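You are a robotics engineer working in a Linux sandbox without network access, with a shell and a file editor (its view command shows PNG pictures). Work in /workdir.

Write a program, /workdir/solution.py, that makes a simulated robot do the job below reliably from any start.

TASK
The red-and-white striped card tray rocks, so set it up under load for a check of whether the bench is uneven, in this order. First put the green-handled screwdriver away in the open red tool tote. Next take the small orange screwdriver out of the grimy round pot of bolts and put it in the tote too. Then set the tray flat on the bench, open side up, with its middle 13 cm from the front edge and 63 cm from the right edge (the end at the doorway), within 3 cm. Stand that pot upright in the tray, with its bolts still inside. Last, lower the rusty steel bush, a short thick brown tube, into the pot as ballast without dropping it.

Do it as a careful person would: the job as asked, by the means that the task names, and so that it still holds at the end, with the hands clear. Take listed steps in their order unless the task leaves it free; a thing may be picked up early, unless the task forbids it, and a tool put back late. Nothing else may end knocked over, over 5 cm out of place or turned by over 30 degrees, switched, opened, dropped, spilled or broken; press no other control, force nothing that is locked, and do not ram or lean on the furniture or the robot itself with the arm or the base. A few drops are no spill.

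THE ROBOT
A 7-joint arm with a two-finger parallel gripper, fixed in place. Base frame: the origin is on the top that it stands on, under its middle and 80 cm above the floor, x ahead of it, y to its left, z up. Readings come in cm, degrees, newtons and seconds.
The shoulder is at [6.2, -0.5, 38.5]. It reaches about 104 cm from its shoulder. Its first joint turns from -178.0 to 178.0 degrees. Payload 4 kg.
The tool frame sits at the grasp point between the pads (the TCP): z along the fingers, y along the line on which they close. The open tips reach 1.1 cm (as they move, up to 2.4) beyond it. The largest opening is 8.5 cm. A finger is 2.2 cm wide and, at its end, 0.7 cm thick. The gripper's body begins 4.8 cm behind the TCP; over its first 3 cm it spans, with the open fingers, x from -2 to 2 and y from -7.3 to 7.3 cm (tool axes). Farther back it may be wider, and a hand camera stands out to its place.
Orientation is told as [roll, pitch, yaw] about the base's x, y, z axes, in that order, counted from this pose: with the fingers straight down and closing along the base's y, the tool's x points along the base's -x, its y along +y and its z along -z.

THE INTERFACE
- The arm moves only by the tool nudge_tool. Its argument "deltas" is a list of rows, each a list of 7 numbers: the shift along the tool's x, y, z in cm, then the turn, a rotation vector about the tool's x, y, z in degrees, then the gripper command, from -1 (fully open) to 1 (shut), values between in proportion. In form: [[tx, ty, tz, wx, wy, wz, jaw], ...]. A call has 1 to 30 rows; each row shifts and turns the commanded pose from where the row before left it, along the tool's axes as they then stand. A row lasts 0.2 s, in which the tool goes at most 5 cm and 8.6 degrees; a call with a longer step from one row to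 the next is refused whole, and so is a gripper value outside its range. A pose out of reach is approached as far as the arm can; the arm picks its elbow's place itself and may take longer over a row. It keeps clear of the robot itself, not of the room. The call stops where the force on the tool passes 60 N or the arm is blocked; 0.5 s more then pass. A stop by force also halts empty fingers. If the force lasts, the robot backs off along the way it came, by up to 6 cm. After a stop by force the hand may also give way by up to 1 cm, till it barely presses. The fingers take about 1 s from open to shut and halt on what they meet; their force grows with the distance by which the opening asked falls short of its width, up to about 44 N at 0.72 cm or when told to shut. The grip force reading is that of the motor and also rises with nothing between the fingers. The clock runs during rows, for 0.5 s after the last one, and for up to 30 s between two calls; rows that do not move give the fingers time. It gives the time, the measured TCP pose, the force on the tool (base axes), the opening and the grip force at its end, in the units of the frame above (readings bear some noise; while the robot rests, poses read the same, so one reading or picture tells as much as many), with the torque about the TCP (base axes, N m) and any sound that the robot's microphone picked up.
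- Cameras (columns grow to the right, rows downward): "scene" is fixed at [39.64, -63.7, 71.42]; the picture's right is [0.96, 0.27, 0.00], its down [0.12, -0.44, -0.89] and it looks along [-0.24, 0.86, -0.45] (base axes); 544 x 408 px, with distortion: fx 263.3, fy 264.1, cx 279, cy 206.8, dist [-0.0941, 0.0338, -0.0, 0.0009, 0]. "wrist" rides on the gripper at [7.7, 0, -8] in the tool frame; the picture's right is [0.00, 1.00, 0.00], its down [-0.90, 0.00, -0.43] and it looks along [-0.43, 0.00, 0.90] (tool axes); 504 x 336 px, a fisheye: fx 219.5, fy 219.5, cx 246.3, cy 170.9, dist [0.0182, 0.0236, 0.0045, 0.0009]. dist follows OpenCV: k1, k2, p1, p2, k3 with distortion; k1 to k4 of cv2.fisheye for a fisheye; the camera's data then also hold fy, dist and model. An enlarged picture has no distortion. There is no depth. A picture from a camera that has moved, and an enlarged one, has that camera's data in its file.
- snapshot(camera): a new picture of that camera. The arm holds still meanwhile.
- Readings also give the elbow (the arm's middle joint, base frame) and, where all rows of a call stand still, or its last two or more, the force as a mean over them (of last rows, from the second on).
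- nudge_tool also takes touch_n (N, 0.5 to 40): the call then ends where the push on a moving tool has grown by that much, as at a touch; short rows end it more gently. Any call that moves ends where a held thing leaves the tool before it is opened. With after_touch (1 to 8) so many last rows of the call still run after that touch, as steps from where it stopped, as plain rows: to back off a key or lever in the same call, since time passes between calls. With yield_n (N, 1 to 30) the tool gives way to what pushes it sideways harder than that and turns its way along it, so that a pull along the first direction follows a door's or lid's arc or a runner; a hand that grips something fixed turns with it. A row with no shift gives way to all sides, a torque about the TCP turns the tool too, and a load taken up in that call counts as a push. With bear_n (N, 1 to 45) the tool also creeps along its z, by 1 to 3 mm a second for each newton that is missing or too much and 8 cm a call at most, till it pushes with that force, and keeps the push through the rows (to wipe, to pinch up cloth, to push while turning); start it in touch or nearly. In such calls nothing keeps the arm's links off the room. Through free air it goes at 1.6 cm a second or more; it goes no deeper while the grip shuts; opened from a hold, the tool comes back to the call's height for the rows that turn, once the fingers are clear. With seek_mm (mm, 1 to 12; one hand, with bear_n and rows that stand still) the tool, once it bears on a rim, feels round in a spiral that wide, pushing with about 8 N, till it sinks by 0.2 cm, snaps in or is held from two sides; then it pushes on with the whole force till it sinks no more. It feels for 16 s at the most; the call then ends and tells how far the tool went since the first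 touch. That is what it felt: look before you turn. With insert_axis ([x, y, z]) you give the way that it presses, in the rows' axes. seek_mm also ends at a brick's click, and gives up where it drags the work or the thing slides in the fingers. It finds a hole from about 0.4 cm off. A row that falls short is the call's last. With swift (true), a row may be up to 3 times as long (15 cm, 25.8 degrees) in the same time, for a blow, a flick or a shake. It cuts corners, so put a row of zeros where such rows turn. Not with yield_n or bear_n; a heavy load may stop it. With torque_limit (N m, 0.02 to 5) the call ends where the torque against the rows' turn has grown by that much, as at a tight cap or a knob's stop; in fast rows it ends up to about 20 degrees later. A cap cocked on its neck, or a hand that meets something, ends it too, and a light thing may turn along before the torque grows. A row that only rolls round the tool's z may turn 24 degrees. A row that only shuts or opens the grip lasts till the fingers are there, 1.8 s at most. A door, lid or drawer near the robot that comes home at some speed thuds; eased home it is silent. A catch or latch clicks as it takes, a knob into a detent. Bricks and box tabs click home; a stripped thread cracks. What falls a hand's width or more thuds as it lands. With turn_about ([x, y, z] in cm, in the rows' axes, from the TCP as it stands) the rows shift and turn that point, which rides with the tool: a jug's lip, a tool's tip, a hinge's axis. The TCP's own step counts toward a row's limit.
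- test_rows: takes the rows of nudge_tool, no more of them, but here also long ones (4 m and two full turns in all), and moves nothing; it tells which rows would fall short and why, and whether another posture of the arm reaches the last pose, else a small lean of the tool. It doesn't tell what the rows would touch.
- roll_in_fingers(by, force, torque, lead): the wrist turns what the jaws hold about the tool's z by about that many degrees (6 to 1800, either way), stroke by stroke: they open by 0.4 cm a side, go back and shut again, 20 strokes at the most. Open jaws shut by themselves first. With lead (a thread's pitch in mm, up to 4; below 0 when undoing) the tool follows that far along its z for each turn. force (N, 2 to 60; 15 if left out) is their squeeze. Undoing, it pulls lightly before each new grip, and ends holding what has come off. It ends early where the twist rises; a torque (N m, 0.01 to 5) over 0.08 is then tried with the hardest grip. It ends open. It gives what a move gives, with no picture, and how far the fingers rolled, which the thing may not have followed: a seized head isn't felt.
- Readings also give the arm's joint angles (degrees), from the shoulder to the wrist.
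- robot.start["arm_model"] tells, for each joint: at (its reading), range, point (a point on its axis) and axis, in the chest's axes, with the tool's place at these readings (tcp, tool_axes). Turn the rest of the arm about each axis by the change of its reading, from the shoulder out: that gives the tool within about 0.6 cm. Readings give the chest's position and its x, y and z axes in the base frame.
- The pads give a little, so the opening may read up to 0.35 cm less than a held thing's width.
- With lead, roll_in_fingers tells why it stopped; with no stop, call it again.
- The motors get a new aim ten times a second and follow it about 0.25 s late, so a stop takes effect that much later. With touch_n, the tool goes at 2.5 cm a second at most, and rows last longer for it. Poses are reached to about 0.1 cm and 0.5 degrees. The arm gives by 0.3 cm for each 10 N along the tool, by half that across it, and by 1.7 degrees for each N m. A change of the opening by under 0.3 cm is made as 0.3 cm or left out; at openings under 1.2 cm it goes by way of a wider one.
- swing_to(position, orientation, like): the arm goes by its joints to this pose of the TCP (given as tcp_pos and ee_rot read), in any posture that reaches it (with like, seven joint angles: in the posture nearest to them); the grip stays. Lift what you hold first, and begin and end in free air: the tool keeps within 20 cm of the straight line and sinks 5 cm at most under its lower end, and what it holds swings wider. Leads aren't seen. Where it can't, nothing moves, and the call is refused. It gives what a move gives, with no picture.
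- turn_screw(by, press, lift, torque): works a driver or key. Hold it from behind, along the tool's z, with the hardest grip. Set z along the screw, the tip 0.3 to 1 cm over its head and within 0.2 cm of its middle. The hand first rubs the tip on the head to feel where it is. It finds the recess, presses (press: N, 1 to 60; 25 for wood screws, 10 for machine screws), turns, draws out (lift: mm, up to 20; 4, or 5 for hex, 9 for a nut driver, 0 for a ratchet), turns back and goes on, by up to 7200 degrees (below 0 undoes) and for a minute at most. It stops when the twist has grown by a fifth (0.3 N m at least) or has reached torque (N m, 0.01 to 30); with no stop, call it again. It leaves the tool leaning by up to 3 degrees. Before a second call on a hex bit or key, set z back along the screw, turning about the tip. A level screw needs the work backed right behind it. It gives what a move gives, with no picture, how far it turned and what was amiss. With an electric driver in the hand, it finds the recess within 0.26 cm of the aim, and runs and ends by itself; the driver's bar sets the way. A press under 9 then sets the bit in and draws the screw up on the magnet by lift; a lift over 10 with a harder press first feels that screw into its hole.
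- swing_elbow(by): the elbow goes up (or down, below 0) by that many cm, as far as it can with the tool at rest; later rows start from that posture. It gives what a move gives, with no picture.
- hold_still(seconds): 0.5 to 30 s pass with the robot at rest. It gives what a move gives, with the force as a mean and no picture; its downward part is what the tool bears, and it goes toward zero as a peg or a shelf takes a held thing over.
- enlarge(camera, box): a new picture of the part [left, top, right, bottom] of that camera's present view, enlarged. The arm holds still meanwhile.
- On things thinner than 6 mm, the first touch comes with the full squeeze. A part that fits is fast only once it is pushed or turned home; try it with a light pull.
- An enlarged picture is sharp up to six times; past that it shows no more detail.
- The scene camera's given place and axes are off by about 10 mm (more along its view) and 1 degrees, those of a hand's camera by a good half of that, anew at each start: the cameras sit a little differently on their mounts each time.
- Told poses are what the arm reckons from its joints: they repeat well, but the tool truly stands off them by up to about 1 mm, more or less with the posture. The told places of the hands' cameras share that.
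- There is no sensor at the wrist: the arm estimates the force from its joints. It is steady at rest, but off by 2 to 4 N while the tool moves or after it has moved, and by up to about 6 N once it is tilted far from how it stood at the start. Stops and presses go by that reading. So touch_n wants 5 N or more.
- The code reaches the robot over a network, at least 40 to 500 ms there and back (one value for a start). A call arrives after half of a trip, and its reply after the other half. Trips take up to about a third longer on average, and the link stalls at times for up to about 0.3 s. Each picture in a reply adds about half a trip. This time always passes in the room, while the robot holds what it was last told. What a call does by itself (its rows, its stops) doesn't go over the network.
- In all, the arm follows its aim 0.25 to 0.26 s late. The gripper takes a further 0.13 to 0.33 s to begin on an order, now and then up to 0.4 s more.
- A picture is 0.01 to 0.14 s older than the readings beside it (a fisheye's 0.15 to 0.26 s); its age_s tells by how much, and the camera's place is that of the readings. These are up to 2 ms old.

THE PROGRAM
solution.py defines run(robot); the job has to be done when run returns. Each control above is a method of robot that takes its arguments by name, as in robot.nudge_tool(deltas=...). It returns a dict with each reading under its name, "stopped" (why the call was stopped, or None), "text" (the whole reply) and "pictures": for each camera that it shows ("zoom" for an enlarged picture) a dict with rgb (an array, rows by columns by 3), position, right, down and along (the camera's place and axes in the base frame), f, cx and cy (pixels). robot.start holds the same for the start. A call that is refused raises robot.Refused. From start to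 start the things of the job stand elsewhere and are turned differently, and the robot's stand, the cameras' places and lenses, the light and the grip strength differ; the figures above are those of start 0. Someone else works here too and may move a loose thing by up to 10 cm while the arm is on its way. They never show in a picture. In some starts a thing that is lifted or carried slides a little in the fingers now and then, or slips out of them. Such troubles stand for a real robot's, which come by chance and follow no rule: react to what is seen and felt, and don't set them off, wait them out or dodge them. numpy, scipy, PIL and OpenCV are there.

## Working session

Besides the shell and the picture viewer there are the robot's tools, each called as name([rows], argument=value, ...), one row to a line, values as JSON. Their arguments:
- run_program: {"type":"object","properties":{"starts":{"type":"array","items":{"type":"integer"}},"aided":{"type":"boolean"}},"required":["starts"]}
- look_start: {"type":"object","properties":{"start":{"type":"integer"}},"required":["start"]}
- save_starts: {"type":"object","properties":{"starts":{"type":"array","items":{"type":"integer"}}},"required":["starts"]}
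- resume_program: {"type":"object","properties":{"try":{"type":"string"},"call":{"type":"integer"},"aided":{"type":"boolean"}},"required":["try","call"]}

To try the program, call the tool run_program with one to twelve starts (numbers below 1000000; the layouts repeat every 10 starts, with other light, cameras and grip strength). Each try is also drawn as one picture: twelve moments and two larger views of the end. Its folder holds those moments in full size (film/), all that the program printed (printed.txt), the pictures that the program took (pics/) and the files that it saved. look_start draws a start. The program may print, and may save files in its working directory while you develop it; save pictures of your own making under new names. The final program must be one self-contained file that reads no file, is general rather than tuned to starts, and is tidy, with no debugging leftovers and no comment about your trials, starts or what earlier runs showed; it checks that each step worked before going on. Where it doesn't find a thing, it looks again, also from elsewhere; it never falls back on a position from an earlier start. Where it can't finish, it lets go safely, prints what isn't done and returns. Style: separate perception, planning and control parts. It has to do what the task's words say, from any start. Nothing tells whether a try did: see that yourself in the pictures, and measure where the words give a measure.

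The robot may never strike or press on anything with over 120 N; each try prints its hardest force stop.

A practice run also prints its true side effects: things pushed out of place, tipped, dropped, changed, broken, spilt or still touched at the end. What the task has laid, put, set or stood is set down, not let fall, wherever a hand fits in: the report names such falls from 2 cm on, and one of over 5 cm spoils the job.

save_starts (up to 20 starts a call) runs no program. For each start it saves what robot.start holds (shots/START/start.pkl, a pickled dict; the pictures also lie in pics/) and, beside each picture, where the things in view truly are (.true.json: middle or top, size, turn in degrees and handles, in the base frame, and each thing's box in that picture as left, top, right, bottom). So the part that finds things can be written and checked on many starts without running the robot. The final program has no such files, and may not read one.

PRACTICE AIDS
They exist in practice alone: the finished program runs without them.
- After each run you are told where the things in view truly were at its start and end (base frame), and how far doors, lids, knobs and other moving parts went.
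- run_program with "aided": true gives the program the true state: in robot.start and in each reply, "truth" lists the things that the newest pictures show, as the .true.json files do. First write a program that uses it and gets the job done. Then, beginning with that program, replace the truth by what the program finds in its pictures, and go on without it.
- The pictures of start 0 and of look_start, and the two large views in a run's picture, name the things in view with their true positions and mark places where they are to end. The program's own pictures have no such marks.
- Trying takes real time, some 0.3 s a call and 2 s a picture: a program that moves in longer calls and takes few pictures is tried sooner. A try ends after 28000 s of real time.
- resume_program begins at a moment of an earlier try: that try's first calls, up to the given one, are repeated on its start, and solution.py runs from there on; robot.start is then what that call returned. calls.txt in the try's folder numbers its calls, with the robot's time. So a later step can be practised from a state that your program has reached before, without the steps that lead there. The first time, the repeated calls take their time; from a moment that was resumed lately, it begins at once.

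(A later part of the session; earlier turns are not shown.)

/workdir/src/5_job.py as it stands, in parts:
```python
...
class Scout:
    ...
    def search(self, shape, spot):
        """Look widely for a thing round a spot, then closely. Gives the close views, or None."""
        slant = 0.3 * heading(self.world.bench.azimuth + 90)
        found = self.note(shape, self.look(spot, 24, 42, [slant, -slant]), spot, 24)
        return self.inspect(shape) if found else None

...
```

run_program(starts=[2000,2001,2002,2003,2004,2005,2006,2007,2008,2009,2014,2017], aided=true)

```text
start 2000: the program ran to its end; ended at 574 s after 336 calls; force stops 0; side effects: none; picture: runs/027_start2000/film.png
truly, at the start (base frame, cm): green screwdriver middle [15.9, 23.0, 2.5], turned 135.0 degrees; open red tool tote middle [64.5, 65.7, 9.0], turned 53.0 degrees; small orange screwdriver middle [45.4, 38.2, 3.1], turned 60.0 degrees; striped card tray middle [23.0, 15.9, 1.1], turned 135.0 degrees; bench front strip top [32.5, 33.9, 0.0], turned 45.0 degrees; grimy bolt pot middle [45.3, 38.2, 3.3], turned 45.0 degrees; striped card tray top [23.0, 15.9, 0.2], turned 135.0 degrees; rusty steel bush middle [20.6, 32.7, 3.3], turned 156.0 degrees
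truly, at the end (base frame, cm): green screwdriver middle [63.4, 64.7, 1.5], turned 115.0 degrees; open red tool tote middle [64.5, 65.7, 9.0], turned 53.0 degrees; small orange screwdriver middle [57.5, 59.3, 0.9], turned 73.0 degrees; striped card tray middle [32.1, 33.5, 1.0], turned 135.0 degrees; bench front strip top [32.5, 33.9, 0.0], turned 45.0 degrees; grimy bolt pot middle [32.1, 33.2, 3.7], turned 45.0 degrees; striped card tray top [32.1, 33.5, 0.2], turned 135.0 degrees; rusty steel bush middle [30.4, 31.4, 5.6], turned 157.0 degrees; dark bolt middle [31.0, 34.5, 1.6], turned 43.0 degrees; dark bolt middle [31.0, 32.1, 1.5], turned 49.0 degrees; dark bolt middle [32.6, 31.1, 1.7], turned 45.0 degrees; thread tape spool middle [31.5, 59.0, 1.3], turned 55.0 degrees; black knurled idle screw middle [30.0, 66.3, 11.2], turned -57.0 degrees; black-lidded gas reducer middle [23.7, 70.7, 5.8], turned -57.0 degrees; teal solenoid coil middle [39.4, 67.0, 2.5], turned 10.0 degrees; floral cloth middle [0.3, 45.3, 0.4], its own corners [[-1.2, 17.6, 0.1], [26.9, 48.1, 0.1], [2.6, 72.3, 0.1], [-26.3, 41.2, 0.1]], 84% lying open
Setback: the steel bush isn't where it was
The job is done.

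start 2001: the program ran to its end; ended at 430 s after 252 calls; force stops 0; side effects: none; picture: runs/027_start2001/film.png
truly, at the start (base frame, cm): green screwdriver middle [42.4, 9.4, 2.5], turned 90.0 degrees; open red tool tote middle [88.0, 1.0, 9.0], turned 0.0 degrees; small orange screwdriver middle [59.1, -5.0, 3.1], turned 15.0 degrees; striped card tray middle [42.4, -0.6, 1.1], turned 90.0 degrees; bench front strip top [47.0, 1.0, 0.0], turned 0.0 degrees; grimy bolt pot middle [59.0, -5.0, 3.3], turned 0.0 degrees; striped card tray top [42.4, -0.6, 0.2], turned 90.0 degrees; rusty steel bush middle [61.0, 5.5, 3.3], turned 165.0 degrees; black knurled idle screw middle [68.0, 25.7, 11.2], turned -102.0 degrees
truly, at the end (base frame, cm): green screwdriver middle [85.9, 0.9, 1.5], turned 63.0 degrees; open red tool tote middle [88.0, 1.0, 9.0], turned 0.0 degrees; small orange screwdriver middle [77.9, 1.7, 0.9], turned 12.0 degrees; striped card tray middle [47.4, 0.8, 1.0], turned 90.0 degrees; bench front strip top [47.0, 1.0, 0.0], turned 0.0 degrees; grimy bolt pot middle [47.4, 0.9, 3.7], turned 0.0 degrees; striped card tray top [47.4, 0.8, 0.2], turned 90.0 degrees; rusty steel bush middle [44.9, 1.1, 5.5], turned 164.0 degrees; dark bolt middle [46.5, -0.9, 1.6], turned 0.0 degrees; dark bolt middle [46.0, 0.9, 1.5], turned 4.0 degrees; dark bolt middle [47.7, 2.6, 1.6], turned -3.0 degrees; thread tape spool middle [64.0, 19.5, 1.3], turned 10.0 degrees; black knurled idle screw middle [68.0, 25.7, 11.2], turned -102.0 degrees; black-lidded gas reducer middle [66.7, 33.3, 5.8], turned -102.0 degrees
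The job is done.

start 2002: the program ran to its end; ended at 472 s after 277 calls; force stops 0; side effects: none; picture: runs/027_start2002/film.png
truly, at the start (base frame, cm): green screwdriver middle [14.3, 25.7, 2.5], turned 135.0 degrees; open red tool tote middle [61.5, 62.9, 9.0], turned 45.0 degrees; small orange screwdriver middle [45.4, 38.2, 3.1], turned 60.0 degrees; striped card tray middle [21.4, 18.6, 1.1], turned 135.0 degrees; bench front strip top [32.5, 33.9, 0.0], turned 45.0 degrees; grimy bolt pot middle [45.3, 38.2, 3.3], turned 45.0 degrees; striped card tray top [21.4, 18.6, 0.2], turned 135.0 degrees; rusty steel bush middle [31.7, 47.5, 3.3], turned -135.0 degrees; floral cloth middle [0.3, 45.3, 0.4], its own corners [[-1.2, 17.6, 0.1], [26.9, 48.1, 0.1], [2.6, 72.3, 0.1], [-26.3, 41.2, 0.1]], 84% lying open; black-lidded gas reducer middle [23.7, 70.7, 5.8], turned -57.0 degrees
truly, at the end (base frame, cm): green screwdriver middle [60.2, 62.1, 1.5], turned 107.0 degrees; open red tool tote middle [61.5, 62.9, 9.0], turned 45.0 degrees; striped card tray middle [32.2, 33.7, 1.0], turned 134.0 degrees; bench front strip top [32.5, 33.9, 0.0], turned 45.0 degrees; grimy bolt pot middle [32.3, 33.2, 3.7], turned 45.0 degrees; striped card tray top [32.2, 33.7, 0.2], turned 134.0 degrees; rusty steel bush middle [30.4, 31.4, 5.5], turned -134.0 degrees; dark bolt middle [31.2, 34.5, 1.6], turned 43.0 degrees; dark bolt middle [31.2, 32.1, 1.5], turned 50.0 degrees; dark bolt middle [32.8, 31.2, 1.6], turned 46.0 degrees; thread tape spool middle [31.5, 59.0, 1.3], turned 55.0 degrees; teal solenoid coil middle [39.4, 67.0, 2.5], turned 10.0 degrees; black-lidded gas reducer middle [23.7, 70.7, 5.8], turned -57.0 degrees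; floral cloth middle [0.3, 45.3, 0.4], its own corners [[-1.2, 17.6, 0.1], [26.9, 48.1, 0.1], [2.6, 72.3, 0.1], [-26.3, 41.2, 0.1]], 84% lying open
truly, parts that move: probe rod slides from -85 (shut) to 0 (open) mm: -0 at the start, -0 to -0 on the way, -0 at the end
The job is done.

start 2003: the program ran to its end; ended at 566 s after 319 calls; force stops 0; side effects: none; picture: runs/027_start2003/film.png
truly, at the start (base frame, cm): green screwdriver middle [29.9, 5.8, 2.5], turned 90.0 degrees; open red tool tote middle [88.0, 1.0, 9.0], turned 0.0 degrees; small orange screwdriver middle [59.1, -5.0, 3.1], turned 15.0 degrees; striped card tray middle [29.9, -4.2, 1.1], turned 90.0 degrees; bench front strip top [47.0, 1.0, 0.0], turned 0.0 degrees; grimy bolt pot middle [59.0, -5.0, 3.3], turned 0.0 degrees; striped card tray top [29.9, -4.2, 0.2], turned 90.0 degrees; rusty steel bush middle [43.6, -3.7, 3.3], turned 136.0 degrees; dark bolt middle [57.9, -6.8, 1.2], turned 0.0 degrees
truly, at the end (base frame, cm): green screwdriver middle [86.0, 0.9, 1.5], turned 63.0 degrees; open red tool tote middle [88.0, 1.0, 9.0], turned 0.0 degrees; striped card tray middle [47.0, 1.1, 1.0], turned 90.0 degrees; bench front strip top [47.0, 1.0, 0.0], turned 0.0 degrees; grimy bolt pot middle [47.0, 1.3, 3.7], turned 2.0 degrees; striped card tray top [47.0, 1.1, 0.2], turned 90.0 degrees; rusty steel bush middle [44.5, 1.4, 5.5], turned 136.0 degrees; dark bolt middle [46.0, -0.6, 1.7], turned 2.0 degrees; dark bolt middle [45.6, 1.2, 1.5], turned 6.0 degrees; dark bolt middle [47.1, 3.0, 1.7], turned -1.0 degrees; thread tape spool middle [64.0, 19.5, 1.3], turned 10.0 degrees; teal solenoid coil middle [75.2, 19.5, 2.5], turned -35.0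 degrees; black-lidded gas reducer middle [66.7, 33.3, 5.8], turned -102.0 degrees
The job is done.

start 2004: the program ran to its end; ended at 648 s after 307 calls; force stops 0; side effects: none; picture: runs/027_start2004/film.png
truly, at the start (base frame, cm): green screwdriver middle [14.8, 31.9, 2.5], turned 135.0 degrees; open red tool tote middle [61.5, 62.9, 9.0], turned 45.0 degrees; small orange screwdriver middle [45.4, 38.2, 3.1], turned 60.0 degrees; striped card tray middle [21.9, 24.8, 1.1], turned 135.0 degrees; bench front strip top [32.5, 33.9, 0.0], turned 45.0 degrees; grimy bolt pot middle [45.3, 38.2, 3.3], turned 45.0 degrees; striped card tray top [21.9, 24.8, 0.2], turned 135.0 degrees; rusty steel bush middle [31.9, 33.7, 3.3], turned 164.0 degrees
truly, at the end (base frame, cm): green screwdriver middle [60.5, 61.9, 1.5], turned 107.0 degrees; open red tool tote middle [61.5, 62.9, 9.0], turned 45.0 degrees; striped card tray middle [31.7, 33.1, 1.0], turned 134.0 degrees; bench front strip top [32.5, 33.9, 0.0], turned 45.0 degrees; grimy bolt pot middle [31.7, 32.8, 3.7], turned 46.0 degrees; striped card tray top [31.7, 33.1, 0.2], turned 134.0 degrees; rusty steel bush middle [30.0, 31.1, 5.6], turned 164.0 degrees; dark bolt middle [30.5, 34.1, 1.6], turned 43.0 degrees; dark bolt middle [30.6, 31.7, 1.5], turned 50.0 degrees; dark bolt middle [32.2, 30.7, 1.6], turned 45.0 degrees; thread tape spool middle [31.5, 59.0, 1.3], turned 55.0 degrees; black-lidded gas reducer middle [23.7, 70.7, 5.8], turned -57.0 degrees; teal solenoid coil middle [39.4, 67.0, 2.5], turned 10.0 degrees; floral cloth middle [0.3, 45.3, 0.4], its own corners [[-1.2, 17.6, 0.1], [26.9, 48.1, 0.1], [2.6, 72.3, 0.1], [-26.3, 41.2, 0.1]], 84%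 lying open
The job is done.

start 2005: the program ran to its end; ended at 603 s after 301 calls; force stops 0; side effects: none; picture: runs/027_start2005/film.png
truly, at the start (base frame, cm): green screwdriver middle [33.2, 7.9, 2.5], turned 90.0 degrees; open red tool tote middle [93.2, -1.0, 9.0], turned 172.0 degrees; small orange screwdriver middle [59.1, -5.0, 3.1], turned 15.0 degrees; striped card tray middle [33.2, -2.1, 1.1], turned 90.0 degrees; bench front strip top [47.0, 1.0, 0.0], turned 0.0 degrees; grimy bolt pot middle [59.0, -5.0, 3.3], turned 0.0 degrees; striped card tray top [33.2, -2.1, 0.2], turned 90.0 degrees; rusty steel bush middle [44.6, 8.8, 3.3], turned 115.0 degrees
truly, at the end (base frame, cm): green screwdriver middle [91.5, -0.5, 1.5], turned 55.0 degrees; open red tool tote middle [93.2, -1.0, 9.0], turned 172.0 degrees; small orange screwdriver middle [84.9, 1.7, 0.9], turned 10.0 degrees; striped card tray middle [46.9, 1.1, 1.0], turned 90.0 degrees; bench front strip top [47.0, 1.0, 0.0], turned 0.0 degrees; grimy bolt pot middle [47.0, 1.2, 3.7], turned 3.0 degrees; striped card tray top [46.9, 1.1, 0.2], turned 90.0 degrees; rusty steel bush middle [44.5, 1.3, 5.5], turned 113.0 degrees; dark bolt middle [46.2, -0.7, 1.6], turned 3.0 degrees; dark bolt middle [45.6, 1.2, 1.5], turned 7.0 degrees; dark bolt middle [47.2, 2.9, 1.6], turned 0.0 degrees; thread tape spool middle [64.0, 19.5, 1.3], turned 10.0 degrees; black-lidded gas reducer middle [66.7, 33.3, 5.8], turned -102.0 degrees
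The job is done.

start 2006: the program ran to its end; ended at 459 s after 264 calls; force stops 0; side effects: none; picture: runs/027_start2006/film.png
truly, at the start (base frame, cm): green screwdriver middle [42.1, 5.5, 2.5], turned 90.0 degrees; open red tool tote middle [88.0, 1.0, 9.0], turned 0.0 degrees; small orange screwdriver middle [59.1, -5.0, 3.1], turned 15.0 degrees; striped card tray middle [42.1, -4.5, 1.1], turned 90.0 degrees; bench front strip top [47.0, 1.0, 0.0], turned 0.0 degrees; grimy bolt pot middle [59.0, -5.0, 3.3], turned 0.0 degrees; striped card tray top [42.1, -4.5, 0.2], turned 90.0 degrees; rusty steel bush middle [62.1, 7.9, 3.3], turned 150.0 degrees
truly, at the end (base frame, cm): green screwdriver middle [85.6, 1.0, 1.5], turned 63.0 degrees; open red tool tote middle [88.0, 1.0, 9.0], turned 0.0 degrees; small orange screwdriver middle [78.4, 1.4, 0.9], turned 16.0 degrees; striped card tray middle [47.1, 1.0, 1.0], turned 90.0 degrees; bench front strip top [47.0, 1.0, 0.0], turned 0.0 degrees; grimy bolt pot middle [47.2, 1.2, 3.7], turned 0.0 degrees; striped card tray top [47.1, 1.0, 0.2], turned 90.0 degrees; rusty steel bush middle [44.7, 1.4, 5.5], turned 150.0 degrees; dark bolt middle [46.3, -0.6, 1.6], turned 0.0 degrees; dark bolt middle [45.8, 1.2, 1.5], turned 5.0 degrees; dark bolt middle [47.4, 2.9, 1.6], turned -3.0 degrees; thread tape spool middle [64.0, 19.5, 1.3], turned 10.0 degrees; teal solenoid coil middle [75.2, 19.5, 2.5], turned -35.0 degrees; black-lidded gas reducer middle [66.7, 33.3, 5.8], turned -102.0 degrees; floral cloth middle [32.2, 31.8, 0.4], its own corners [[11.6, 13.4, 0.1], [53.0, 14.9, 0.1], [53.0, 49.3, 0.1], [10.6, 47.7, 0.1]], 84% lying open
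The job is done.

start 2007: the program ran to its end; ended at 545 s after 306 calls; force stops 0; side effects: none; picture: runs/027_start2007/film.png
truly, at the start (base frame, cm): green screwdriver middle [16.2, 23.8, 2.5], turned 135.0 degrees; open red tool tote middle [61.5, 62.9, 9.0], turned 45.0 degrees; small orange screwdriver middle [45.4, 38.2, 3.1], turned 60.0 degrees; striped card tray middle [23.3, 16.8, 1.1], turned 135.0 degrees; bench front strip top [32.5, 33.9, 0.0], turned 45.0 degrees; grimy bolt pot middle [45.3, 38.2, 3.3], turned 45.0 degrees; striped card tray top [23.3, 16.8, 0.2], turned 135.0 degrees; rusty steel bush middle [32.0, 34.9, 3.3], turned 87.0 degrees
truly, at the end (base frame, cm): green screwdriver middle [60.5, 62.0, 1.5], turned 107.0 degrees; open red tool tote middle [61.5, 62.9, 9.0], turned 45.0 degrees; striped card tray middle [31.6, 33.0, 1.0], turned 135.0 degrees; bench front strip top [32.5, 33.9, 0.0], turned 45.0 degrees; grimy bolt pot middle [31.6, 32.7, 3.7], turned 44.0 degrees; striped card tray top [31.6, 33.0, 0.2], turned 135.0 degrees; rusty steel bush middle [29.9, 31.1, 5.6], turned 87.0 degrees; dark bolt middle [30.4, 33.9, 1.6], turned 41.0 degrees; dark bolt middle [30.4, 31.6, 1.5], turned 48.0 degrees; dark bolt middle [32.0, 30.6, 1.6], turned 44.0 degrees; thread tape spool middle [31.5, 59.0, 1.3], turned 55.0 degrees; black-lidded gas reducer middle [23.7, 70.7, 5.8], turned -57.0 degrees; teal solenoid coil middle [39.4, 67.0, 2.5], turned 10.0 degrees; floral cloth middle [0.3, 45.3, 0.4], its own corners [[-1.2, 17.6, 0.1], [26.9, 48.1, 0.1], [2.6, 72.3, 0.1], [-26.3, 41.2, 0.1]], 84% lying open
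The job is done.

start 2008: the program ran to its end; ended at 613 s after 346 calls; force stops 0; side effects: none; picture: runs/027_start2008/film.png
truly, at the start (base frame, cm): green screwdriver middle [30.5, 8.9, 2.5], turned 90.0 degrees; open red tool tote middle [83.0, 1.0, 9.0], turned 0.0 degrees; small orange screwdriver middle [54.1, -5.0, 3.1], turned 15.0 degrees; striped card tray middle [30.5, -1.1, 1.1], turned 90.0 degrees; bench front strip top [42.0, 1.0, 0.0], turned 0.0 degrees; grimy bolt pot middle [54.0, -5.0, 3.3], turned 0.0 degrees; striped card tray top [30.5, -1.1, 0.2], turned 90.0 degrees; rusty steel bush middle [48.5, 3.7, 3.3], turned 3.0 degrees
truly, at the end (base frame, cm): green screwdriver middle [81.0, 1.2, 1.5], turned 63.0 degrees; open red tool tote middle [83.0, 1.0, 9.0], turned 0.0 degrees; small orange screwdriver middle [75.7, 1.7, 0.9], turned 9.0 degrees; striped card tray middle [42.3, 1.0, 1.0], turned 90.0 degrees; bench front strip top [42.0, 1.0, 0.0], turned 0.0 degrees; grimy bolt pot middle [42.4, 1.1, 3.7], turned 5.0 degrees; striped card tray top [42.3, 1.0, 0.2], turned 90.0 degrees; rusty steel bush middle [39.8, 1.1, 5.5], turned 6.0 degrees; dark bolt middle [41.5, -0.8, 1.7], turned 5.0 degrees; dark bolt middle [41.0, 0.9, 1.5], turned 9.0 degrees; dark bolt middle [42.5, 2.8, 1.7], turned 3.0 degrees; thread tape spool middle [59.0, 19.5, 1.3], turned 10.0 degrees; teal solenoid coil middle [70.2, 19.5, 2.5], turned -35.0 degrees; black-lidded gas reducer middle [61.7, 33.3, 5.8], turned -102.0 degrees
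Setback: the steel bush isn't where it was
The job is done.

start 2009: the program ran to its end; ended at 445 s after 255 calls; force stops 0; side effects: none; picture: runs/027_start2009/film.png
truly, at the start (base frame, cm): green screwdriver middle [40.6, 5.9, 2.5], turned 90.0 degrees; open red tool tote middle [94.7, -0.3, 9.0], turned 173.0 degrees; small orange screwdriver middle [59.1, -5.0, 3.1], turned 15.0 degrees; striped card tray middle [40.6, -4.1, 1.1], turned 90.0 degrees; bench front strip top [47.0, 1.0, 0.0], turned 0.0 degrees; grimy bolt pot middle [59.0, -5.0, 3.3], turned 0.0 degrees; striped card tray top [40.6, -4.1, 0.2], turned 90.0 degrees; rusty steel bush middle [56.1, 8.6, 3.3], turned -52.0 degrees
truly, at the end (base frame, cm): green screwdriver middle [92.8, -0.1, 1.5], turned 56.0 degrees; open red tool tote middle [94.7, -0.3, 9.0], turned 172.0 degrees; striped card tray middle [45.5, 0.8, 1.0], turned 91.0 degrees; bench front strip top [47.0, 1.0, 0.0], turned 0.0 degrees; grimy bolt pot middle [45.5, 1.0, 3.7], turned 1.0 degrees; striped card tray top [45.5, 0.8, 0.2], turned 91.0 degrees; rusty steel bush middle [43.0, 1.0, 5.6], turned -52.0 degrees; dark bolt middle [44.5, -0.9, 1.7], turned 1.0 degrees; dark bolt middle [45.6, 2.7, 1.7], turned -2.0 degrees; dark bolt middle [44.1, 1.0, 1.5], turned 5.0 degrees; thread tape spool middle [64.0, 19.5, 1.3], turned 10.0 degrees; black knurled idle screw middle [68.0, 25.7, 11.2], turned -102.0 degrees; teal solenoid coil middle [75.2, 19.5, 2.5], turned -35.0 degrees; black-lidded gas reducer middle [66.7, 33.3, 5.8], turned -102.0 degrees
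Setback: the card tray has been moved
The job is done.

start 2014: the program ran to its end; ended at 557 s after 324 calls; force stops 0; side effects: none; picture: runs/027_start2014/film.png
truly, at the start (base frame, cm): green screwdriver middle [14.8, 31.9, 2.5], turned 135.0 degrees; open red tool tote middle [61.5, 62.9, 9.0], turned 45.0 degrees; small orange screwdriver middle [45.4, 38.2, 3.1], turned 60.0 degrees; striped card tray middle [21.9, 24.8, 1.1], turned 135.0 degrees; bench front strip top [32.5, 33.9, 0.0], turned 45.0 degrees; grimy bolt pot middle [45.3, 38.2, 3.3], turned 45.0 degrees; striped card tray top [21.9, 24.8, 0.2], turned 135.0 degrees; rusty steel bush middle [31.9, 33.7, 3.3], turned 164.0 degrees; floral cloth middle [0.3, 45.3, 0.4], its own corners [[-1.2, 17.6, 0.1], [26.9, 48.1, 0.1], [2.6, 72.3, 0.1], [-26.3, 41.2, 0.1]], 84% lying open
truly, at the end (base frame, cm): green screwdriver middle [60.5, 62.0, 1.5], turned 107.0 degrees; open red tool tote middle [61.5, 62.9, 9.0], turned 45.0 degrees; striped card tray middle [31.7, 33.6, 1.0], turned 135.0 degrees; bench front strip top [32.5, 33.9, 0.0], turned 45.0 degrees; grimy bolt pot middle [31.8, 33.2, 3.7], turned 45.0 degrees; striped card tray top [31.7, 33.6, 0.2], turned 135.0 degrees; rusty steel bush middle [30.1, 31.4, 5.6], turned 163.0 degrees; dark bolt middle [30.7, 34.5, 1.6], turned 42.0 degrees; dark bolt middle [30.7, 32.1, 1.5], turned 49.0 degrees; dark bolt middle [32.3, 31.2, 1.6], turned 45.0 degrees; thread tape spool middle [31.5, 59.0, 1.3], turned 55.0 degrees; black-lidded gas reducer middle [23.7, 70.7, 5.8], turned -57.0 degrees; teal solenoid coil middle [39.4, 67.0, 2.5], turned 10.0 degrees; floral cloth middle [0.3, 45.3, 0.4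], its own corners [[-1.2, 17.6, 0.1], [26.9, 48.1, 0.1], [2.6, 72.3, 0.1], [-26.3, 41.2, 0.1]], 84% lying open
The job is done.

start 2017: the program ran to its end; ended at 627 s after 303 calls; force stops 0; side effects: none; picture: runs/027_start2017/film.png
truly, at the start (base frame, cm): green screwdriver middle [16.2, 23.8, 2.5], turned 135.0 degrees; open red tool tote middle [61.5, 62.9, 9.0], turned 45.0 degrees; small orange screwdriver middle [45.4, 38.2, 3.1], turned 60.0 degrees; striped card tray middle [23.3, 16.8, 1.1], turned 135.0 degrees; bench front strip top [32.5, 33.9, 0.0], turned 45.0 degrees; grimy bolt pot middle [45.3, 38.2, 3.3], turned 45.0 degrees; striped card tray top [23.3, 16.8, 0.2], turned 135.0 degrees; rusty steel bush middle [32.0, 34.9, 3.3], turned 87.0 degrees
truly, at the end (base frame, cm): green screwdriver middle [60.3, 61.8, 1.5], turned 109.0 degrees; open red tool tote middle [61.5, 62.9, 9.0], turned 45.0 degrees; striped card tray middle [32.1, 33.7, 1.0], turned 135.0 degrees; bench front strip top [32.5, 33.9, 0.0], turned 45.0 degrees; grimy bolt pot middle [32.3, 33.3, 3.7], turned 45.0 degrees; striped card tray top [32.1, 33.7, 0.2], turned 135.0 degrees; rusty steel bush middle [30.6, 31.6, 5.6], turned 83.0 degrees; dark bolt middle [31.2, 34.6, 1.6], turned 42.0 degrees; dark bolt middle [31.2, 32.3, 1.5], turned 49.0 degrees; dark bolt middle [32.8, 31.3, 1.6], turned 45.0 degrees; thread tape spool middle [31.5, 59.0, 1.3], turned 55.0 degrees; teal solenoid coil middle [39.4, 67.0, 2.5], turned 10.0 degrees; black-lidded gas reducer middle [23.7, 70.7, 5.8], turned -57.0 degrees; floral cloth middle [0.3, 45.3, 0.4], its own corners [[-1.2, 17.6, 0.1], [26.9, 48.1, 0.1], [2.6, 72.3, 0.1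], [-26.3, 41.2, 0.1]], 84% lying open
The job is done.
```

```bash
cd /workdir; python3 dev/elbow.py 027; grep -E "TEXT|SETBACK|REFUSED|SEARCH|      truth [a-z ]*:" runs/027*/log.txt | grep -v "screwdriver:" | cut -c6-170; echo; for d in runs/027*; do echo $d $(grep " bench" $d/log.txt | cut -c1-140); done; grep -A3 -B3 "has been moved" runs/027_start2009/log.txt | cut -c1-200; grep -E "tray_goal|find_tray" runs/027_start2009/log.txt | cut -c1-200
```

```text
circle [-1.42606072 10.85397507 10.05258266]
027_start2000 #293 LOCATE (pot of bolts) 1.8(8, 19, 76); #296 LOCATE (pot of bolts) 1.8(8, 19, 76)
027_start2001 
027_start2002 #26 LOCATE (green screwdriver) 1.0(3, 21, 75); #29 TAKE_HOLD (green screwdriver 1.0(3, 21, 75); #188 LOCATE (steel bush) 1.4(5, 21, 75); #189 LOCATE (steel bush) 1.4(5, 21, 75); #192 LOCATE (steel bush) 1.4(5, 21, 75)
027_start2003 
027_start2004 #262 LOCATE (pot of bolts) 1.3(7, 19, 76); #263 LOCATE (pot of bolts) 1.3(7, 19, 76); #266 LOCATE (pot of bolts) 1.3(7, 19, 76); #301 LOCATE (card tray) 1.6(7, 19, 76); #302 LOCATE (card tray) 1.6(7, 19, 76); #305 LOCATE (card tray) 1.7(7, 19, 76)
027_start2005 
027_start2006 
027_start2007 #25 LOCATE (green screwdriver) 0.7(5, 19, 76); #28 TAKE_HOLD (green screwdriver 0.7(5, 19, 76); #224 LOCATE (card tray) 1.8(5, 21, 75); #225 LOCATE (card tray) 1.8(5, 21, 75); #259 LOCATE (card tray) 1.8(8, 19, 76); #262 LOCATE (pot of bolts) 1.2(7, 18, 77); #265 LOCATE (pot of bolts) 1.2(7, 18, 77); #300 LOCATE (card tray) 1.5(6, 19, 76); #301 LOCATE (card tray) 1.5(6, 19, 76); #304 LOCATE (card tray) 1.5(6, 19, 76)
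027_start2008 
027_start2009 
027_start2014 #2 SWING_OUT (50.00) 1.7(9, 5, 80); #226 LOCATE (card tray) 1.8(6, 20, 76); #227 LOCATE (card tray) 1.8(6, 20, 76)
027_start2017 #2 SWING_OUT (50.00) 1.8(9, 5, 80); #26 LOCATE (green screwdriver) 1.5(6, 20, 76); #29 TAKE_HOLD (green screwdriver 1.5(6, 20, 76); #260 LOCATE (pot of bolts) 1.9(8, 19, 76); #263 LOCATE (pot of bolts) 1.9(8, 19, 76)
027_start2000/log.txt:      truth rusty steel bush: [20.6, 32.7, 3.3] -> [25.1, 31.6, 3.3] yaw 151.0 tilt 0
027_start2000/log.txt:!! SETBACK in glance: the steel bush isn't where it was
027_start2000/log.txt:      truth grimy bolt pot: [45.3, 38.2, 3.3] -> [45.6, 38.2, 3.4] yaw 45.0 tilt 1
027_start2001/log.txt:      truth striped card tray: [47.0, 0.8, 1.1] -> [47.3, 0.8, 1.1] yaw 90.0 tilt 0
027_start2001/log.txt:      truth rusty steel bush: [45.1, 1.0, 5.6] -> [44.9, 1.1, 5.5] yaw 164.0 tilt 3
027_start2002/log.txt:      truth grimy bolt pot: [45.3, 38.2, 3.3] -> [45.6, 38.2, 3.4] yaw 45.0 tilt 1
027_start2002/log.txt:      truth rusty steel bush: [30.5, 31.5, 5.6] -> [30.4, 31.4, 5.6] yaw -135.0 tilt 3
027_start2003/log.txt:      truth rusty steel bush: [44.7, 1.4, 5.6] -> [44.5, 1.4, 5.5] yaw 136.0 tilt 3
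027_start2004/log.txt:      truth striped card tray: [21.9, 24.8, 1.1] -> [21.3, 24.3, 1.1] yaw 135.0 tilt 0
027_start2004/log.txt:      truth striped card tray: [32.8, 34.1, 1.1] -> [32.0, 33.2, 1.1] yaw 135.0 tilt 0
027_start2005/log.txt:      truth rusty steel bush: [44.6, 1.2, 5.6] -> [44.5, 1.3, 5.5] yaw 113.0 tilt 3
027_start2006/log.txt:      truth rusty steel bush: [44.9, 1.3, 5.6] -> [44.7, 1.4, 5.5] yaw 150.0 tilt 3
027_start2007/log.txt:      truth striped card tray: [32.5, 33.9, 1.1] -> [31.7, 33.1, 1.1] yaw 135.0 tilt 0
027_start2008/log.txt:      truth rusty steel bush: [48.5, 3.7, 3.3] -> [43.4, 6.1, 3.3] yaw 5.0 tilt 0
027_start2008/log.txt:!! SETBACK in glance: the steel bush isn't where it was
027_start2008/log.txt:      truth grimy bolt pot: [54.0, -5.0, 3.3] -> [53.8, -4.7, 3.4] yaw 5.0 tilt 1
027_start2008/log.txt:      truth striped card tray: [41.9, 1.0, 1.1] -> [42.2, 1.0, 1.1] yaw 90.0 tilt 0
027_start2008/log.txt:      truth rusty steel bush: [40.0, 1.0, 5.6] -> [39.8, 1.1, 5.5] yaw 6.0 tilt 3
027_start2009/log.txt:      truth striped card tray: [40.6, -4.1, 1.1] -> [45.3, 0.8, 1.1] yaw 91.0 tilt 0
027_start2009/log.txt:!! SETBACK in take_hold: the card tray has been moved
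027_start2009/log.txt:      truth rusty steel bush: [43.2, 1.0, 5.6] -> [43.0, 1.0, 5.6] yaw -52.0 tilt 3
027_start2014/log.txt:      truth grimy bolt pot: [45.2, 38.2, 3.3] -> [45.6, 38.2, 3.4] yaw 45.0 tilt 1
027_start2017/log.txt:      truth grimy bolt pot: [45.3, 38.2, 3.3] -> [45.6, 38.2, 3.4] yaw 45.0 tilt 1

runs/027_start2000 bench (Bench(corner=array([86.17, 69.17, 0. ]), azimuth=np.float64(44.96815971041622)), 0.6998610516617709)
runs/027_start2001 bench (Bench(corner=array([109.99, -11.94, 0. ]), azimuth=np.float64(0.19217165841288647)), 0.7850024327407118)
runs/027_start2002 bench (Bench(corner=array([86.19, 69.23, 0. ]), azimuth=np.float64(44.97331356168206)), 0.700977825212707)
runs/027_start2003 bench (Bench(corner=array([109.74, -12.08, 0. ]), azimuth=np.float64(-0.018593166094012244)), 0.6415070297903712)
runs/027_start2004 bench (Bench(corner=array([86.08, 69.31, 0. ]), azimuth=np.float64(45.0028772436306)), 0.8139171559451215)
runs/027_start2005 bench (Bench(corner=array([109.9 , -11.87, 0. ]), azimuth=np.float64(-0.025838524979844277)), 0.7152809093214967)
runs/027_start2006 bench (Bench(corner=array([109.87, -11.95, 0. ]), azimuth=np.float64(0.08415080338788186)), 0.6871141547316527)
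runs/027_start2007 bench (Bench(corner=array([86.34, 69.22, 0. ]), azimuth=np.float64(44.91967381412566)), 0.7108371053725561)
runs/027_start2008 bench (Bench(corner=array([104.95, -11.85, 0. ]), azimuth=np.float64(0.006301033713499063)), 0.770700512861274)
runs/027_start2009 bench (Bench(corner=array([109.99, -11.9 , 0. ]), azimuth=np.float64(0.039733050701881004)), 0.7172390259567253)
runs/027_start2014 bench (Bench(corner=array([86.18, 69.26, 0. ]), azimuth=np.float64(45.070689543008804)), 0.8457781353669359)
runs/027_start2017 bench (Bench(corner=array([86.16, 69.33, 0. ]), azimuth=np.float64(44.97013902173319)), 0.6591673541566027)
   #155 nudge 9 10 t299.6 p[35.38, -4.08, 7.62] r[-0.1, 0.1, -89.9] F[0.4, -1.6, 0.3] w2.39/0.0 q [42, 2, 135, -26, 4, 125]  
 find_again card tray v[25] [45.44  0.74  0.   90.73  0.    0.  ] e0.85 c0.60 s0.84 ERR [ 0.14 -0.06 -0.05] tyaw 91.0 ttilt 0/0 0.3s
 glance (card tray) -> 6.75 0.4s
!! SETBACK in take_hold: the card tray has been moved
RECOVER ()
   #158 nudge 10 15 t304.1 p[35.44, -4.2, 12.24] r[0.0, 0.1, -89.9] F[0.9, -0.5, -0.5] w2.39/0.2 q [33, 10, 135, -23, 14, 122]  
   #159 nudge 2  t306.2 p[35.44, -4.21, 12.21] r[0.0, 0.1, -89.9] F[1.0, -0.7, -0.5] w8.51/0.0 q [33, 10, 135, -23, 14, 122]  
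 find_tray card tray v[2, 3, 6] [ 39.62  -3.95   0.   -90.05   0.     0.  ] e0.75 c0.69 s1.00 ERR [-0.98  0.15 -0.05] tyaw 90.0 ttilt 0/0 1.6s
 find_tray card tray v[19, 20] [40.7  -4.07  0.   90.04  0.    0.  ] e0.82 c0.77 s1.00 ERR [ 0.1   0.03 -0.05] tyaw 90.0 ttilt 0/0 0.9s
 tray_goal ([46.98  1.06  0.  ]) -> ([46.98  1.06  0.   90.04  0.    0.  ], ()) 0.1s
 find_tray card tray v[26, 27] [45.38  0.82  0.   90.74  0.    0.  ] e0.82 c0.77 s1.00 ERR [ 0.08  0.02 -0.05] tyaw 91.0 ttilt 0/0 0.8s
 find_tray card tray v[36, 37] [45.63  0.78  0.   90.6   0.    0.  ] e0.67 c0.60 s1.00 ERR [ 0.13 -0.02 -0.05] tyaw 91.0 ttilt 0/0 0.6s
 find_tray card tray v[45, 46] [45.64  0.8   0.   90.6   0.    0.  ] e0.66 c0.61 s1.00 ERR [0.14 0.   0.05] tyaw 91.0 ttilt 0/0 0.6s
```

```bash
cd /workdir; grep -E "#(19|2[0-8]) " runs/027_start2007/log.txt | cut -c1-170; echo; grep -E "#(25[0-9]|26[0-5]|29[0-9]|30[0-9]) " runs/027_start2007/log.txt | cut -c1-170; echo; grep -B14 -A3 "truth striped card tray: \[32.5" runs/027_start2007/log.txt | cut -c1-190;  grep -B6 -A3 "truth striped card tray: \[21.9" runs/027_start2004/log.txt | cut -c1-190
```

```text
   #19 swing 0  t39.5 p[24.03, 45.83, 34.06] r[1.2, 25.7, 140.4] F[-1.0, -1.0, -0.2] w8.51/0.1 q [38, 24, 71, 9, 84, -115]  
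   #22 nudge 8  t53.6 p[16.17, 29.14, 20.7] r[17.4, 1.9, 163.9] F[-1.1, -0.9, 1.4] w8.51/0.0 q [30, 10, 113, -2, 55, -85]  
   #25 nudge 6  t57.4 p[13.14, 29.05, 20.29] r[7.1, 15.1, 142.5] F[-0.4, -1.7, -1.0] w8.51/0.1 q [27, 12, 118, 5, 48, -125]  
   #28 nudge 25  t67.2 p[25.77, 17.02, 11.02] r[14.5, -33.8, 127.5] F[-0.1, 1.0, 0.7] w8.51/0.1 q [48, 0, 121, -33, 45, -30]  

   #250 nudge 5 10 t456.0 p[36.49, 32.54, 7.44] r[1.3, 0.5, 89.7] F[-0.2, -1.6, -1.4] w0.29/17.6 q [49, 16, 106, -26, 30, -114]  
   #251 nudge 9 6 t458.5 p[36.48, 32.7, 6.34] r[2.2, -0.1, 89.6] F[0.5, -2.3, 2.5] w0.29/18.1 q [50, 14, 106, -26, 29, -112]  
   #253 nudge 2  t461.1 p[36.42, 32.71, 6.2] r[2.2, -0.1, 89.7] F[-0.7, -0.8, 0.0] w1.79/0.0 q [50, 14, 106, -27, 29, -112]  
   #254 nudge 19 15 t465.5 p[36.72, 32.73, 15.35] r[2.2, -0.1, 89.7] F[-0.3, -0.3, -1.6] w1.79/0.1 q [40, 20, 104, -22, 42, -116]  
   #255 nudge 2  t467.6 p[36.73, 32.73, 15.32] r[2.2, -0.1, 89.7] F[-0.3, -0.4, -1.5] w8.51/0.0 q [40, 20, 104, -22, 42, -116]  
   #256 nudge 22  t472.7 p[31.05, 35.82, 19.14] r[8.2, -5.9, -158.5] F[-0.8, -1.4, 1.3] w8.51/0.1 q [39, -7, 95, 9, 56, -42]  
   #259 nudge 8  t476.4 p[24.45, 31.75, 17.94] r[-4.7, 16.4, 178.4] F[-1.4, -1.3, -1.7] w8.51/0.2 q [26, 20, 131, 21, 15, -90]  
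   #262 nudge 2  t479.9 p[24.22, 31.25, 18.35] r[-5.3, 16.7, 178.3] F[-0.9, -0.7, -0.7] w8.51/0.2 q [25, 21, 132, 21, 14, -91]  
   #265 nudge 8  t483.6 p[30.89, 35.33, 19.77] r[8.1, -6.3, -159.1] F[-1.1, -2.1, -0.9] w8.51/0.0 q [38, -8, 96, 9, 57, -42]  
   #292 nudge 1 10 t522.1 p[30.48, 31.49, 15.51] r[0.2, 0.1, 179.9] F[-0.6, -0.5, -3.6] w4.19/23.0 q [34, -4, 114, 5, 31, -57]  
   #293 nudge 11 10 t525.0 p[30.29, 31.51, 10.42] r[-0.3, -0.1, -179.6] F[-1.3, -1.2, -3.8] w4.19/22.9 q [41, -3, 116, 5, 23, -56]  
   #294 nudge 2 10 t526.1 p[29.91, 31.03, 10.43] r[-0.1, 0.6, 179.9] F[-1.1, -0.9, -4.2] w4.19/23.0 q [40, -2, 118, 5, 22, -58]  
   #295 nudge 9 6 t528.6 p[29.92, 31.06, 9.65] r[-0.3, -0.1, 179.9] F[0.7, 0.4, -1.8] w4.19/22.2 q [42, -3, 118, 5, 21, -57] stopped in row 9: the force on the tool  
   #297 nudge 2  t531.4 p[29.92, 31.06, 9.65] r[-0.3, -0.1, 179.9] F[0.5, 0.0, 0.6] w5.28/0.0 q [42, -3, 118, 5, 21, -57]  
   #298 nudge 18 15 t535.7 p[29.93, 31.0, 18.6] r[-0.4, -0.1, 179.9] F[-0.5, -1.9, -0.2] w5.25/0.0 q [30, -5, 115, 4, 36, -56]  
   #299 nudge 2  t537.3 p[29.9, 31.02, 18.6] r[-0.3, -0.1, 179.9] F[-0.5, -1.7, -0.1] w8.51/0.1 q [30, -5, 115, 4, 36, -56]  
   #300 nudge 4  t539.0 p[24.2, 31.65, 17.83] r[-4.7, 17.3, 178.5] F[-1.2, -1.4, -0.3] w8.51/0.1 q [27, 23, 132, 20, 14, -91]  
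   #301 swing 0  t540.0 p[24.23, 31.64, 17.85] r[-4.7, 17.3, 178.5] F[-1.2, -1.3, -0.3] w8.51/0.0 q [27, 23, 132, 20, 14, -91]  
   #304 nudge 8  t543.7 p[30.98, 35.57, 19.22] r[7.6, -6.7, -158.9] F[-2.2, -2.0, 0.5] w8.51/0.1 q [39, -8, 95, 8, 56, -42]  

      truth in hand [0.05 4.63 2.83] at [45.7, 38.2, 4.4] tilt 3
   #235 nudge 3  t438.2 p[50.33, 38.23, 7.23] r[0.0, -0.3, 89.9] F[-1.4, 0.3, -3.4] w0.29/17.7 q [60, 18, 76, -22, 48, -116]  
CARRY (F([31.98 33.32  0.4 ] z[0. 0. 1.]))
   #236 nudge 2  t439.3 p[50.29, 38.25, 9.64] r[0.0, -0.3, 89.9] F[-1.6, -2.5, -2.2] w0.29/17.4 q [57, 19, 76, -21, 50, -116]  
 find_in_hand pot of bolts v[39] [45.43 38.38  3.2  -0.11 -1.66  0.37] e0.75 c0.91 s0.55 ERR [-0.26  0.16 -0.3 ] tyaw 45.0 ttilt 3/2 0.2s
 in_hand (pot of bolts) -> F([-0.12  4.87  6.44] z[ 0.    0.03 -1.  ]) 0.2s
   #240 nudge 5  t443.7 p[44.14, 35.92, 9.62] r[0.0, -0.3, 89.9] F[0.3, -0.5, -3.7] w0.29/17.8 q [52, 18, 91, -22, 41, -115]  
   #241 nudge 6  t445.5 p[36.97, 33.33, 9.63] r[-0.2, 0.0, 90.2] F[0.6, -0.9, -1.2] w0.29/18.4 q [46, 17, 106, -24, 32, -116]  
 find_in_hand pot of bolts v[40] [32.13 33.43  3.16  0.19 -1.72  0.2 ] e0.76 c1.00 s0.55 ERR [-0.37  0.12 -0.24] tyaw 45.0 ttilt 3/2 0.2s
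 in_hand (pot of bolts) -> F([-0.15  4.88  6.41] z[ 0.    0.03 -1.  ]) 0.2s
 find_again card tray v[41] [ 31.91  33.26   0.   -44.71   0.     0.  ] e0.74 c0.70 s0.42 ERR [-0.59 -0.64 -0.05] tyaw 135.0 ttilt 0/0 0.3s
 glance (card tray) -> 0.09 0.3s
   #247 nudge 4 10 t451.5 p[37.11, 33.16, 10.89] r[-5.5, -6.6, 90.5] F[-1.3, -1.3, -1.5] w0.29/17.8 q [42, 11, 114, -27, 18, -110]  
   #248 nudge 4 10 t452.9 p[37.05, 33.22, 8.87] r[-5.5, -7.0, 90.5] F[0.3, -1.6, -1.8] w0.29/17.9 q [44, 8, 115, -29, 14, -109]  
      truth striped card tray: [32.5, 33.9, 1.1] -> [31.7, 33.1, 1.1] yaw 135.0 tilt 0
   #249 nudge 4 10 t454.4 p[35.69, 31.94, 8.96] r[-5.4, -7.0, 90.6] F[-0.8, -0.6, -1.1] w0.29/17.5 q [43, 7, 118, -29, 12, -108]  
   #250 nudge 5 10 t456.0 p[36.49, 32.54, 7.44] r[1.3, 0.5, 89.7] F[-0.2, -1.6, -1.4] w0.29/17.6 q [49, 16, 106, -26, 30, -114]  
   #251 nudge 9 6 t458.5 p[36.48, 32.7, 6.34] r[2.2, -0.1, 89.6] F[0.5, -2.3, 2.5] w0.29/18.1 q [50, 14, 106, -26, 29, -112]  
   #194 swing 0  t439.0 p[23.3, 29.79, 12.14] r[-0.1, 0.0, 135.4] F[-1.7, -0.9, 0.1] w8.51/0.1 q [35, 7, 126, -13, 19, -92]  
   #195 nudge 2  t441.6 p[23.29, 29.77, 12.12] r[-0.1, 0.0, 135.4] F[-1.7, -0.8, 0.0] w2.44/0.1 q [35, 7, 126, -13, 19, -92]  
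   #196 nudge 9 10 t444.4 p[23.23, 29.82, 7.72] r[0.0, 0.0, 135.4] F[-1.4, 0.3, 1.1] w2.44/0.1 q [42, 4, 127, -15, 11, -90]  
 find_again card tray v[33] [ 21.23  24.27   0.   -45.     0.     0.  ] e0.66 c0.60 s0.88 ERR [-0.67 -0.53 -0.05] tyaw 135.0 ttilt 0/0 0.3s
 glance (card tray) -> 0.05 0.3s
   #199 nudge 10 10 t449.7 p[23.24, 29.82, 3.07] r[0.0, 0.0, 134.8] F[-2.3, 0.0, 1.1] w2.44/0.1 q [50, 2, 126, -16, 4, -89]  
      truth striped card tray: [21.9, 24.8, 1.1] -> [21.3, 24.3, 1.1] yaw 135.0 tilt 0
   #200 nudge 2  t451.8 p[23.23, 29.83, 3.1] r[0.0, 0.0, 134.9] F[-2.5, -0.4, 1.4] w0.26/39.8 q [50, 2, 126, -16, 4, -89]  
      truth in hand [2.51 5.21 2.09] at [21.3, 24.4, 2.2] tilt 0
   #201 nudge 3  t453.4 p[23.22, 29.86, 4.29] r[0.0, 0.0, 134.9] F[-2.1, 0.5, 0.5] w0.26/39.5 q [48, 2, 126, -16, 6, -89]  
```

```bash
cd /workdir; for d in runs/013* runs/014* runs/022* runs/027*; do echo -n "$(basename $d): "; grep -E "find_tray card tray v\[[0-9]+, [0-9]+\] \[" $d/log.txt | python3 -c "
import sys,re,numpy as np
for l in sys.stdin:
    m=re.search(r'\] \[(.*?)\] e(\S+) .*ERR \[(.*?)\] tyaw (\S+)',l)
    if not m: continue
    p=np.array(m.group(1).split(),float); e=np.array(m.group(3).split(),float); ty=float(m.group(4))
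    print('%s%.2f(e%s)'%('F' if abs((p[3]-ty+180)%360-180)>90 else ' ',np.hypot(*e[:2]),m.group(2)),end=' ')
print()"; done
```

```text
013_start121:  0.10(e0.83)  0.13(e0.81)  0.10(e0.69)  0.12(e0.66) 
013_start14:  0.04(e0.80)  0.03(e0.78)  0.14(e0.76)  0.07(e0.64)  0.09(e0.62) 
013_start15:  0.23(e0.80) F0.73(e0.73)  0.24(e0.76)  0.21(e0.64)  0.19(e0.63) 
013_start23:  0.08(e0.82)  0.08(e0.82)  0.06(e0.81)  0.05(e0.78)  0.09(e0.66)  0.04(e0.65) 
013_start241:  0.10(e0.94)  0.05(e0.77)  0.03(e0.78)  0.09(e0.67)  0.04(e0.61) 
013_start25:  0.21(e0.80)  0.18(e0.82)  0.25(e0.79)  0.27(e0.66)  0.25(e0.66) 
013_start32:  0.18(e0.81)  0.13(e0.78)  0.09(e0.64) F0.78(e0.62) 
013_start7:  0.12(e0.83)  0.13(e0.81)  0.12(e0.76)  0.11(e0.65)  0.09(e0.65) 
014_start300:  0.11(e0.83)  0.09(e0.81)  0.14(e0.79)  0.13(e0.66)  0.13(e0.66)  0.13(e0.66) 
014_start301:  0.15(e0.91)  0.09(e0.79)  0.18(e0.76)  0.07(e0.66)  0.05(e0.66) 
014_start302:  0.21(e0.86)  0.15(e0.77)  0.09(e0.65)  0.09(e0.64) 
014_start303:  0.11(e0.84)  0.12(e0.83)  0.13(e0.80)  0.13(e0.69)  0.09(e0.66) 
014_start304:  0.28(e0.80)  0.33(e0.79)  0.26(e0.74) F0.82(e0.59)  0.26(e0.55) 
014_start305:  0.18(e0.84)  0.13(e0.84)  0.20(e0.81)  0.12(e0.64)  0.14(e0.65) 
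014_start306:  0.20(e0.85)  0.09(e0.78)  0.14(e0.79)  0.19(e0.66)  0.24(e0.64) 
014_start307:  0.09(e0.79)  0.11(e0.77)  0.18(e0.73)  0.33(e0.63)  0.30(e0.62) 
014_start308:  0.03(e0.82)  0.03(e0.84)  0.06(e0.78)  0.04(e0.66)  0.07(e0.64) 
014_start309: F5.27(e0.51)  0.33(e0.66)  0.27(e0.67)  0.22(e0.55)  0.16(e0.57) 
022_start12:  0.16(e0.83)  0.13(e0.81)  0.16(e0.68)  0.16(e0.67) 
022_start304:  0.17(e0.80)  0.19(e0.79)  0.26(e0.75)  0.32(e0.62)  0.27(e0.60) 
022_start308:  0.01(e0.84)  0.02(e0.82)  0.09(e0.78)  0.07(e0.65)  0.05(e0.67) 
022_start402:  0.15(e0.82)  0.12(e0.78) F0.81(e0.66)  0.11(e0.64) 
022_start405: F0.69(e0.66) F0.74(e0.67)  0.34(e0.72)  0.30(e0.60)  0.30(e0.54) 
022_start7:  0.12(e0.84)  0.13(e0.82)  0.07(e0.79)  0.12(e0.65)  0.12(e0.63) 
027_start2000:  0.05(e0.81)  0.08(e0.81)  0.01(e0.80)  0.05(e0.80)  0.04(e0.66)  0.05(e0.65) 
027_start2001:  0.23(e0.71)  0.10(e0.74)  0.08(e0.73)  0.12(e0.62) F0.82(e0.64) 
027_start2002:  0.13(e0.82)  0.12(e0.78)  0.09(e0.65)  0.10(e0.64) 
027_start2003:  0.01(e0.82)  0.02(e0.82)  0.14(e0.81)  0.05(e0.66)  0.06(e0.67) 
027_start2004:  0.12(e0.81) F0.81(e0.77) F0.75(e0.75)  0.08(e0.66)  0.10(e0.63) 
027_start2005:  0.08(e0.78)  0.12(e0.82)  0.11(e0.80)  0.09(e0.64)  0.08(e0.64) 
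027_start2006:  0.02(e0.78)  0.16(e0.82)  0.06(e0.68)  0.04(e0.66) 
027_start2007:  0.13(e0.83)  0.11(e0.82) F0.78(e0.78)  0.15(e0.66)  0.15(e0.67) 
027_start2008:  0.10(e0.84)  0.09(e0.82)  0.10(e0.81)  0.13(e0.80)  0.05(e0.66)  0.06(e0.65) 
027_start2009:  0.10(e0.82)  0.08(e0.82)  0.13(e0.67)  0.14(e0.66) 
027_start2014:  0.03(e0.81)  0.01(e0.79)  0.07(e0.78)  0.08(e0.67)  0.10(e0.65) 
027_start2017:  0.08(e0.83)  0.10(e0.83)  0.21(e0.80)  0.17(e0.68)  0.18(e0.65) 
```

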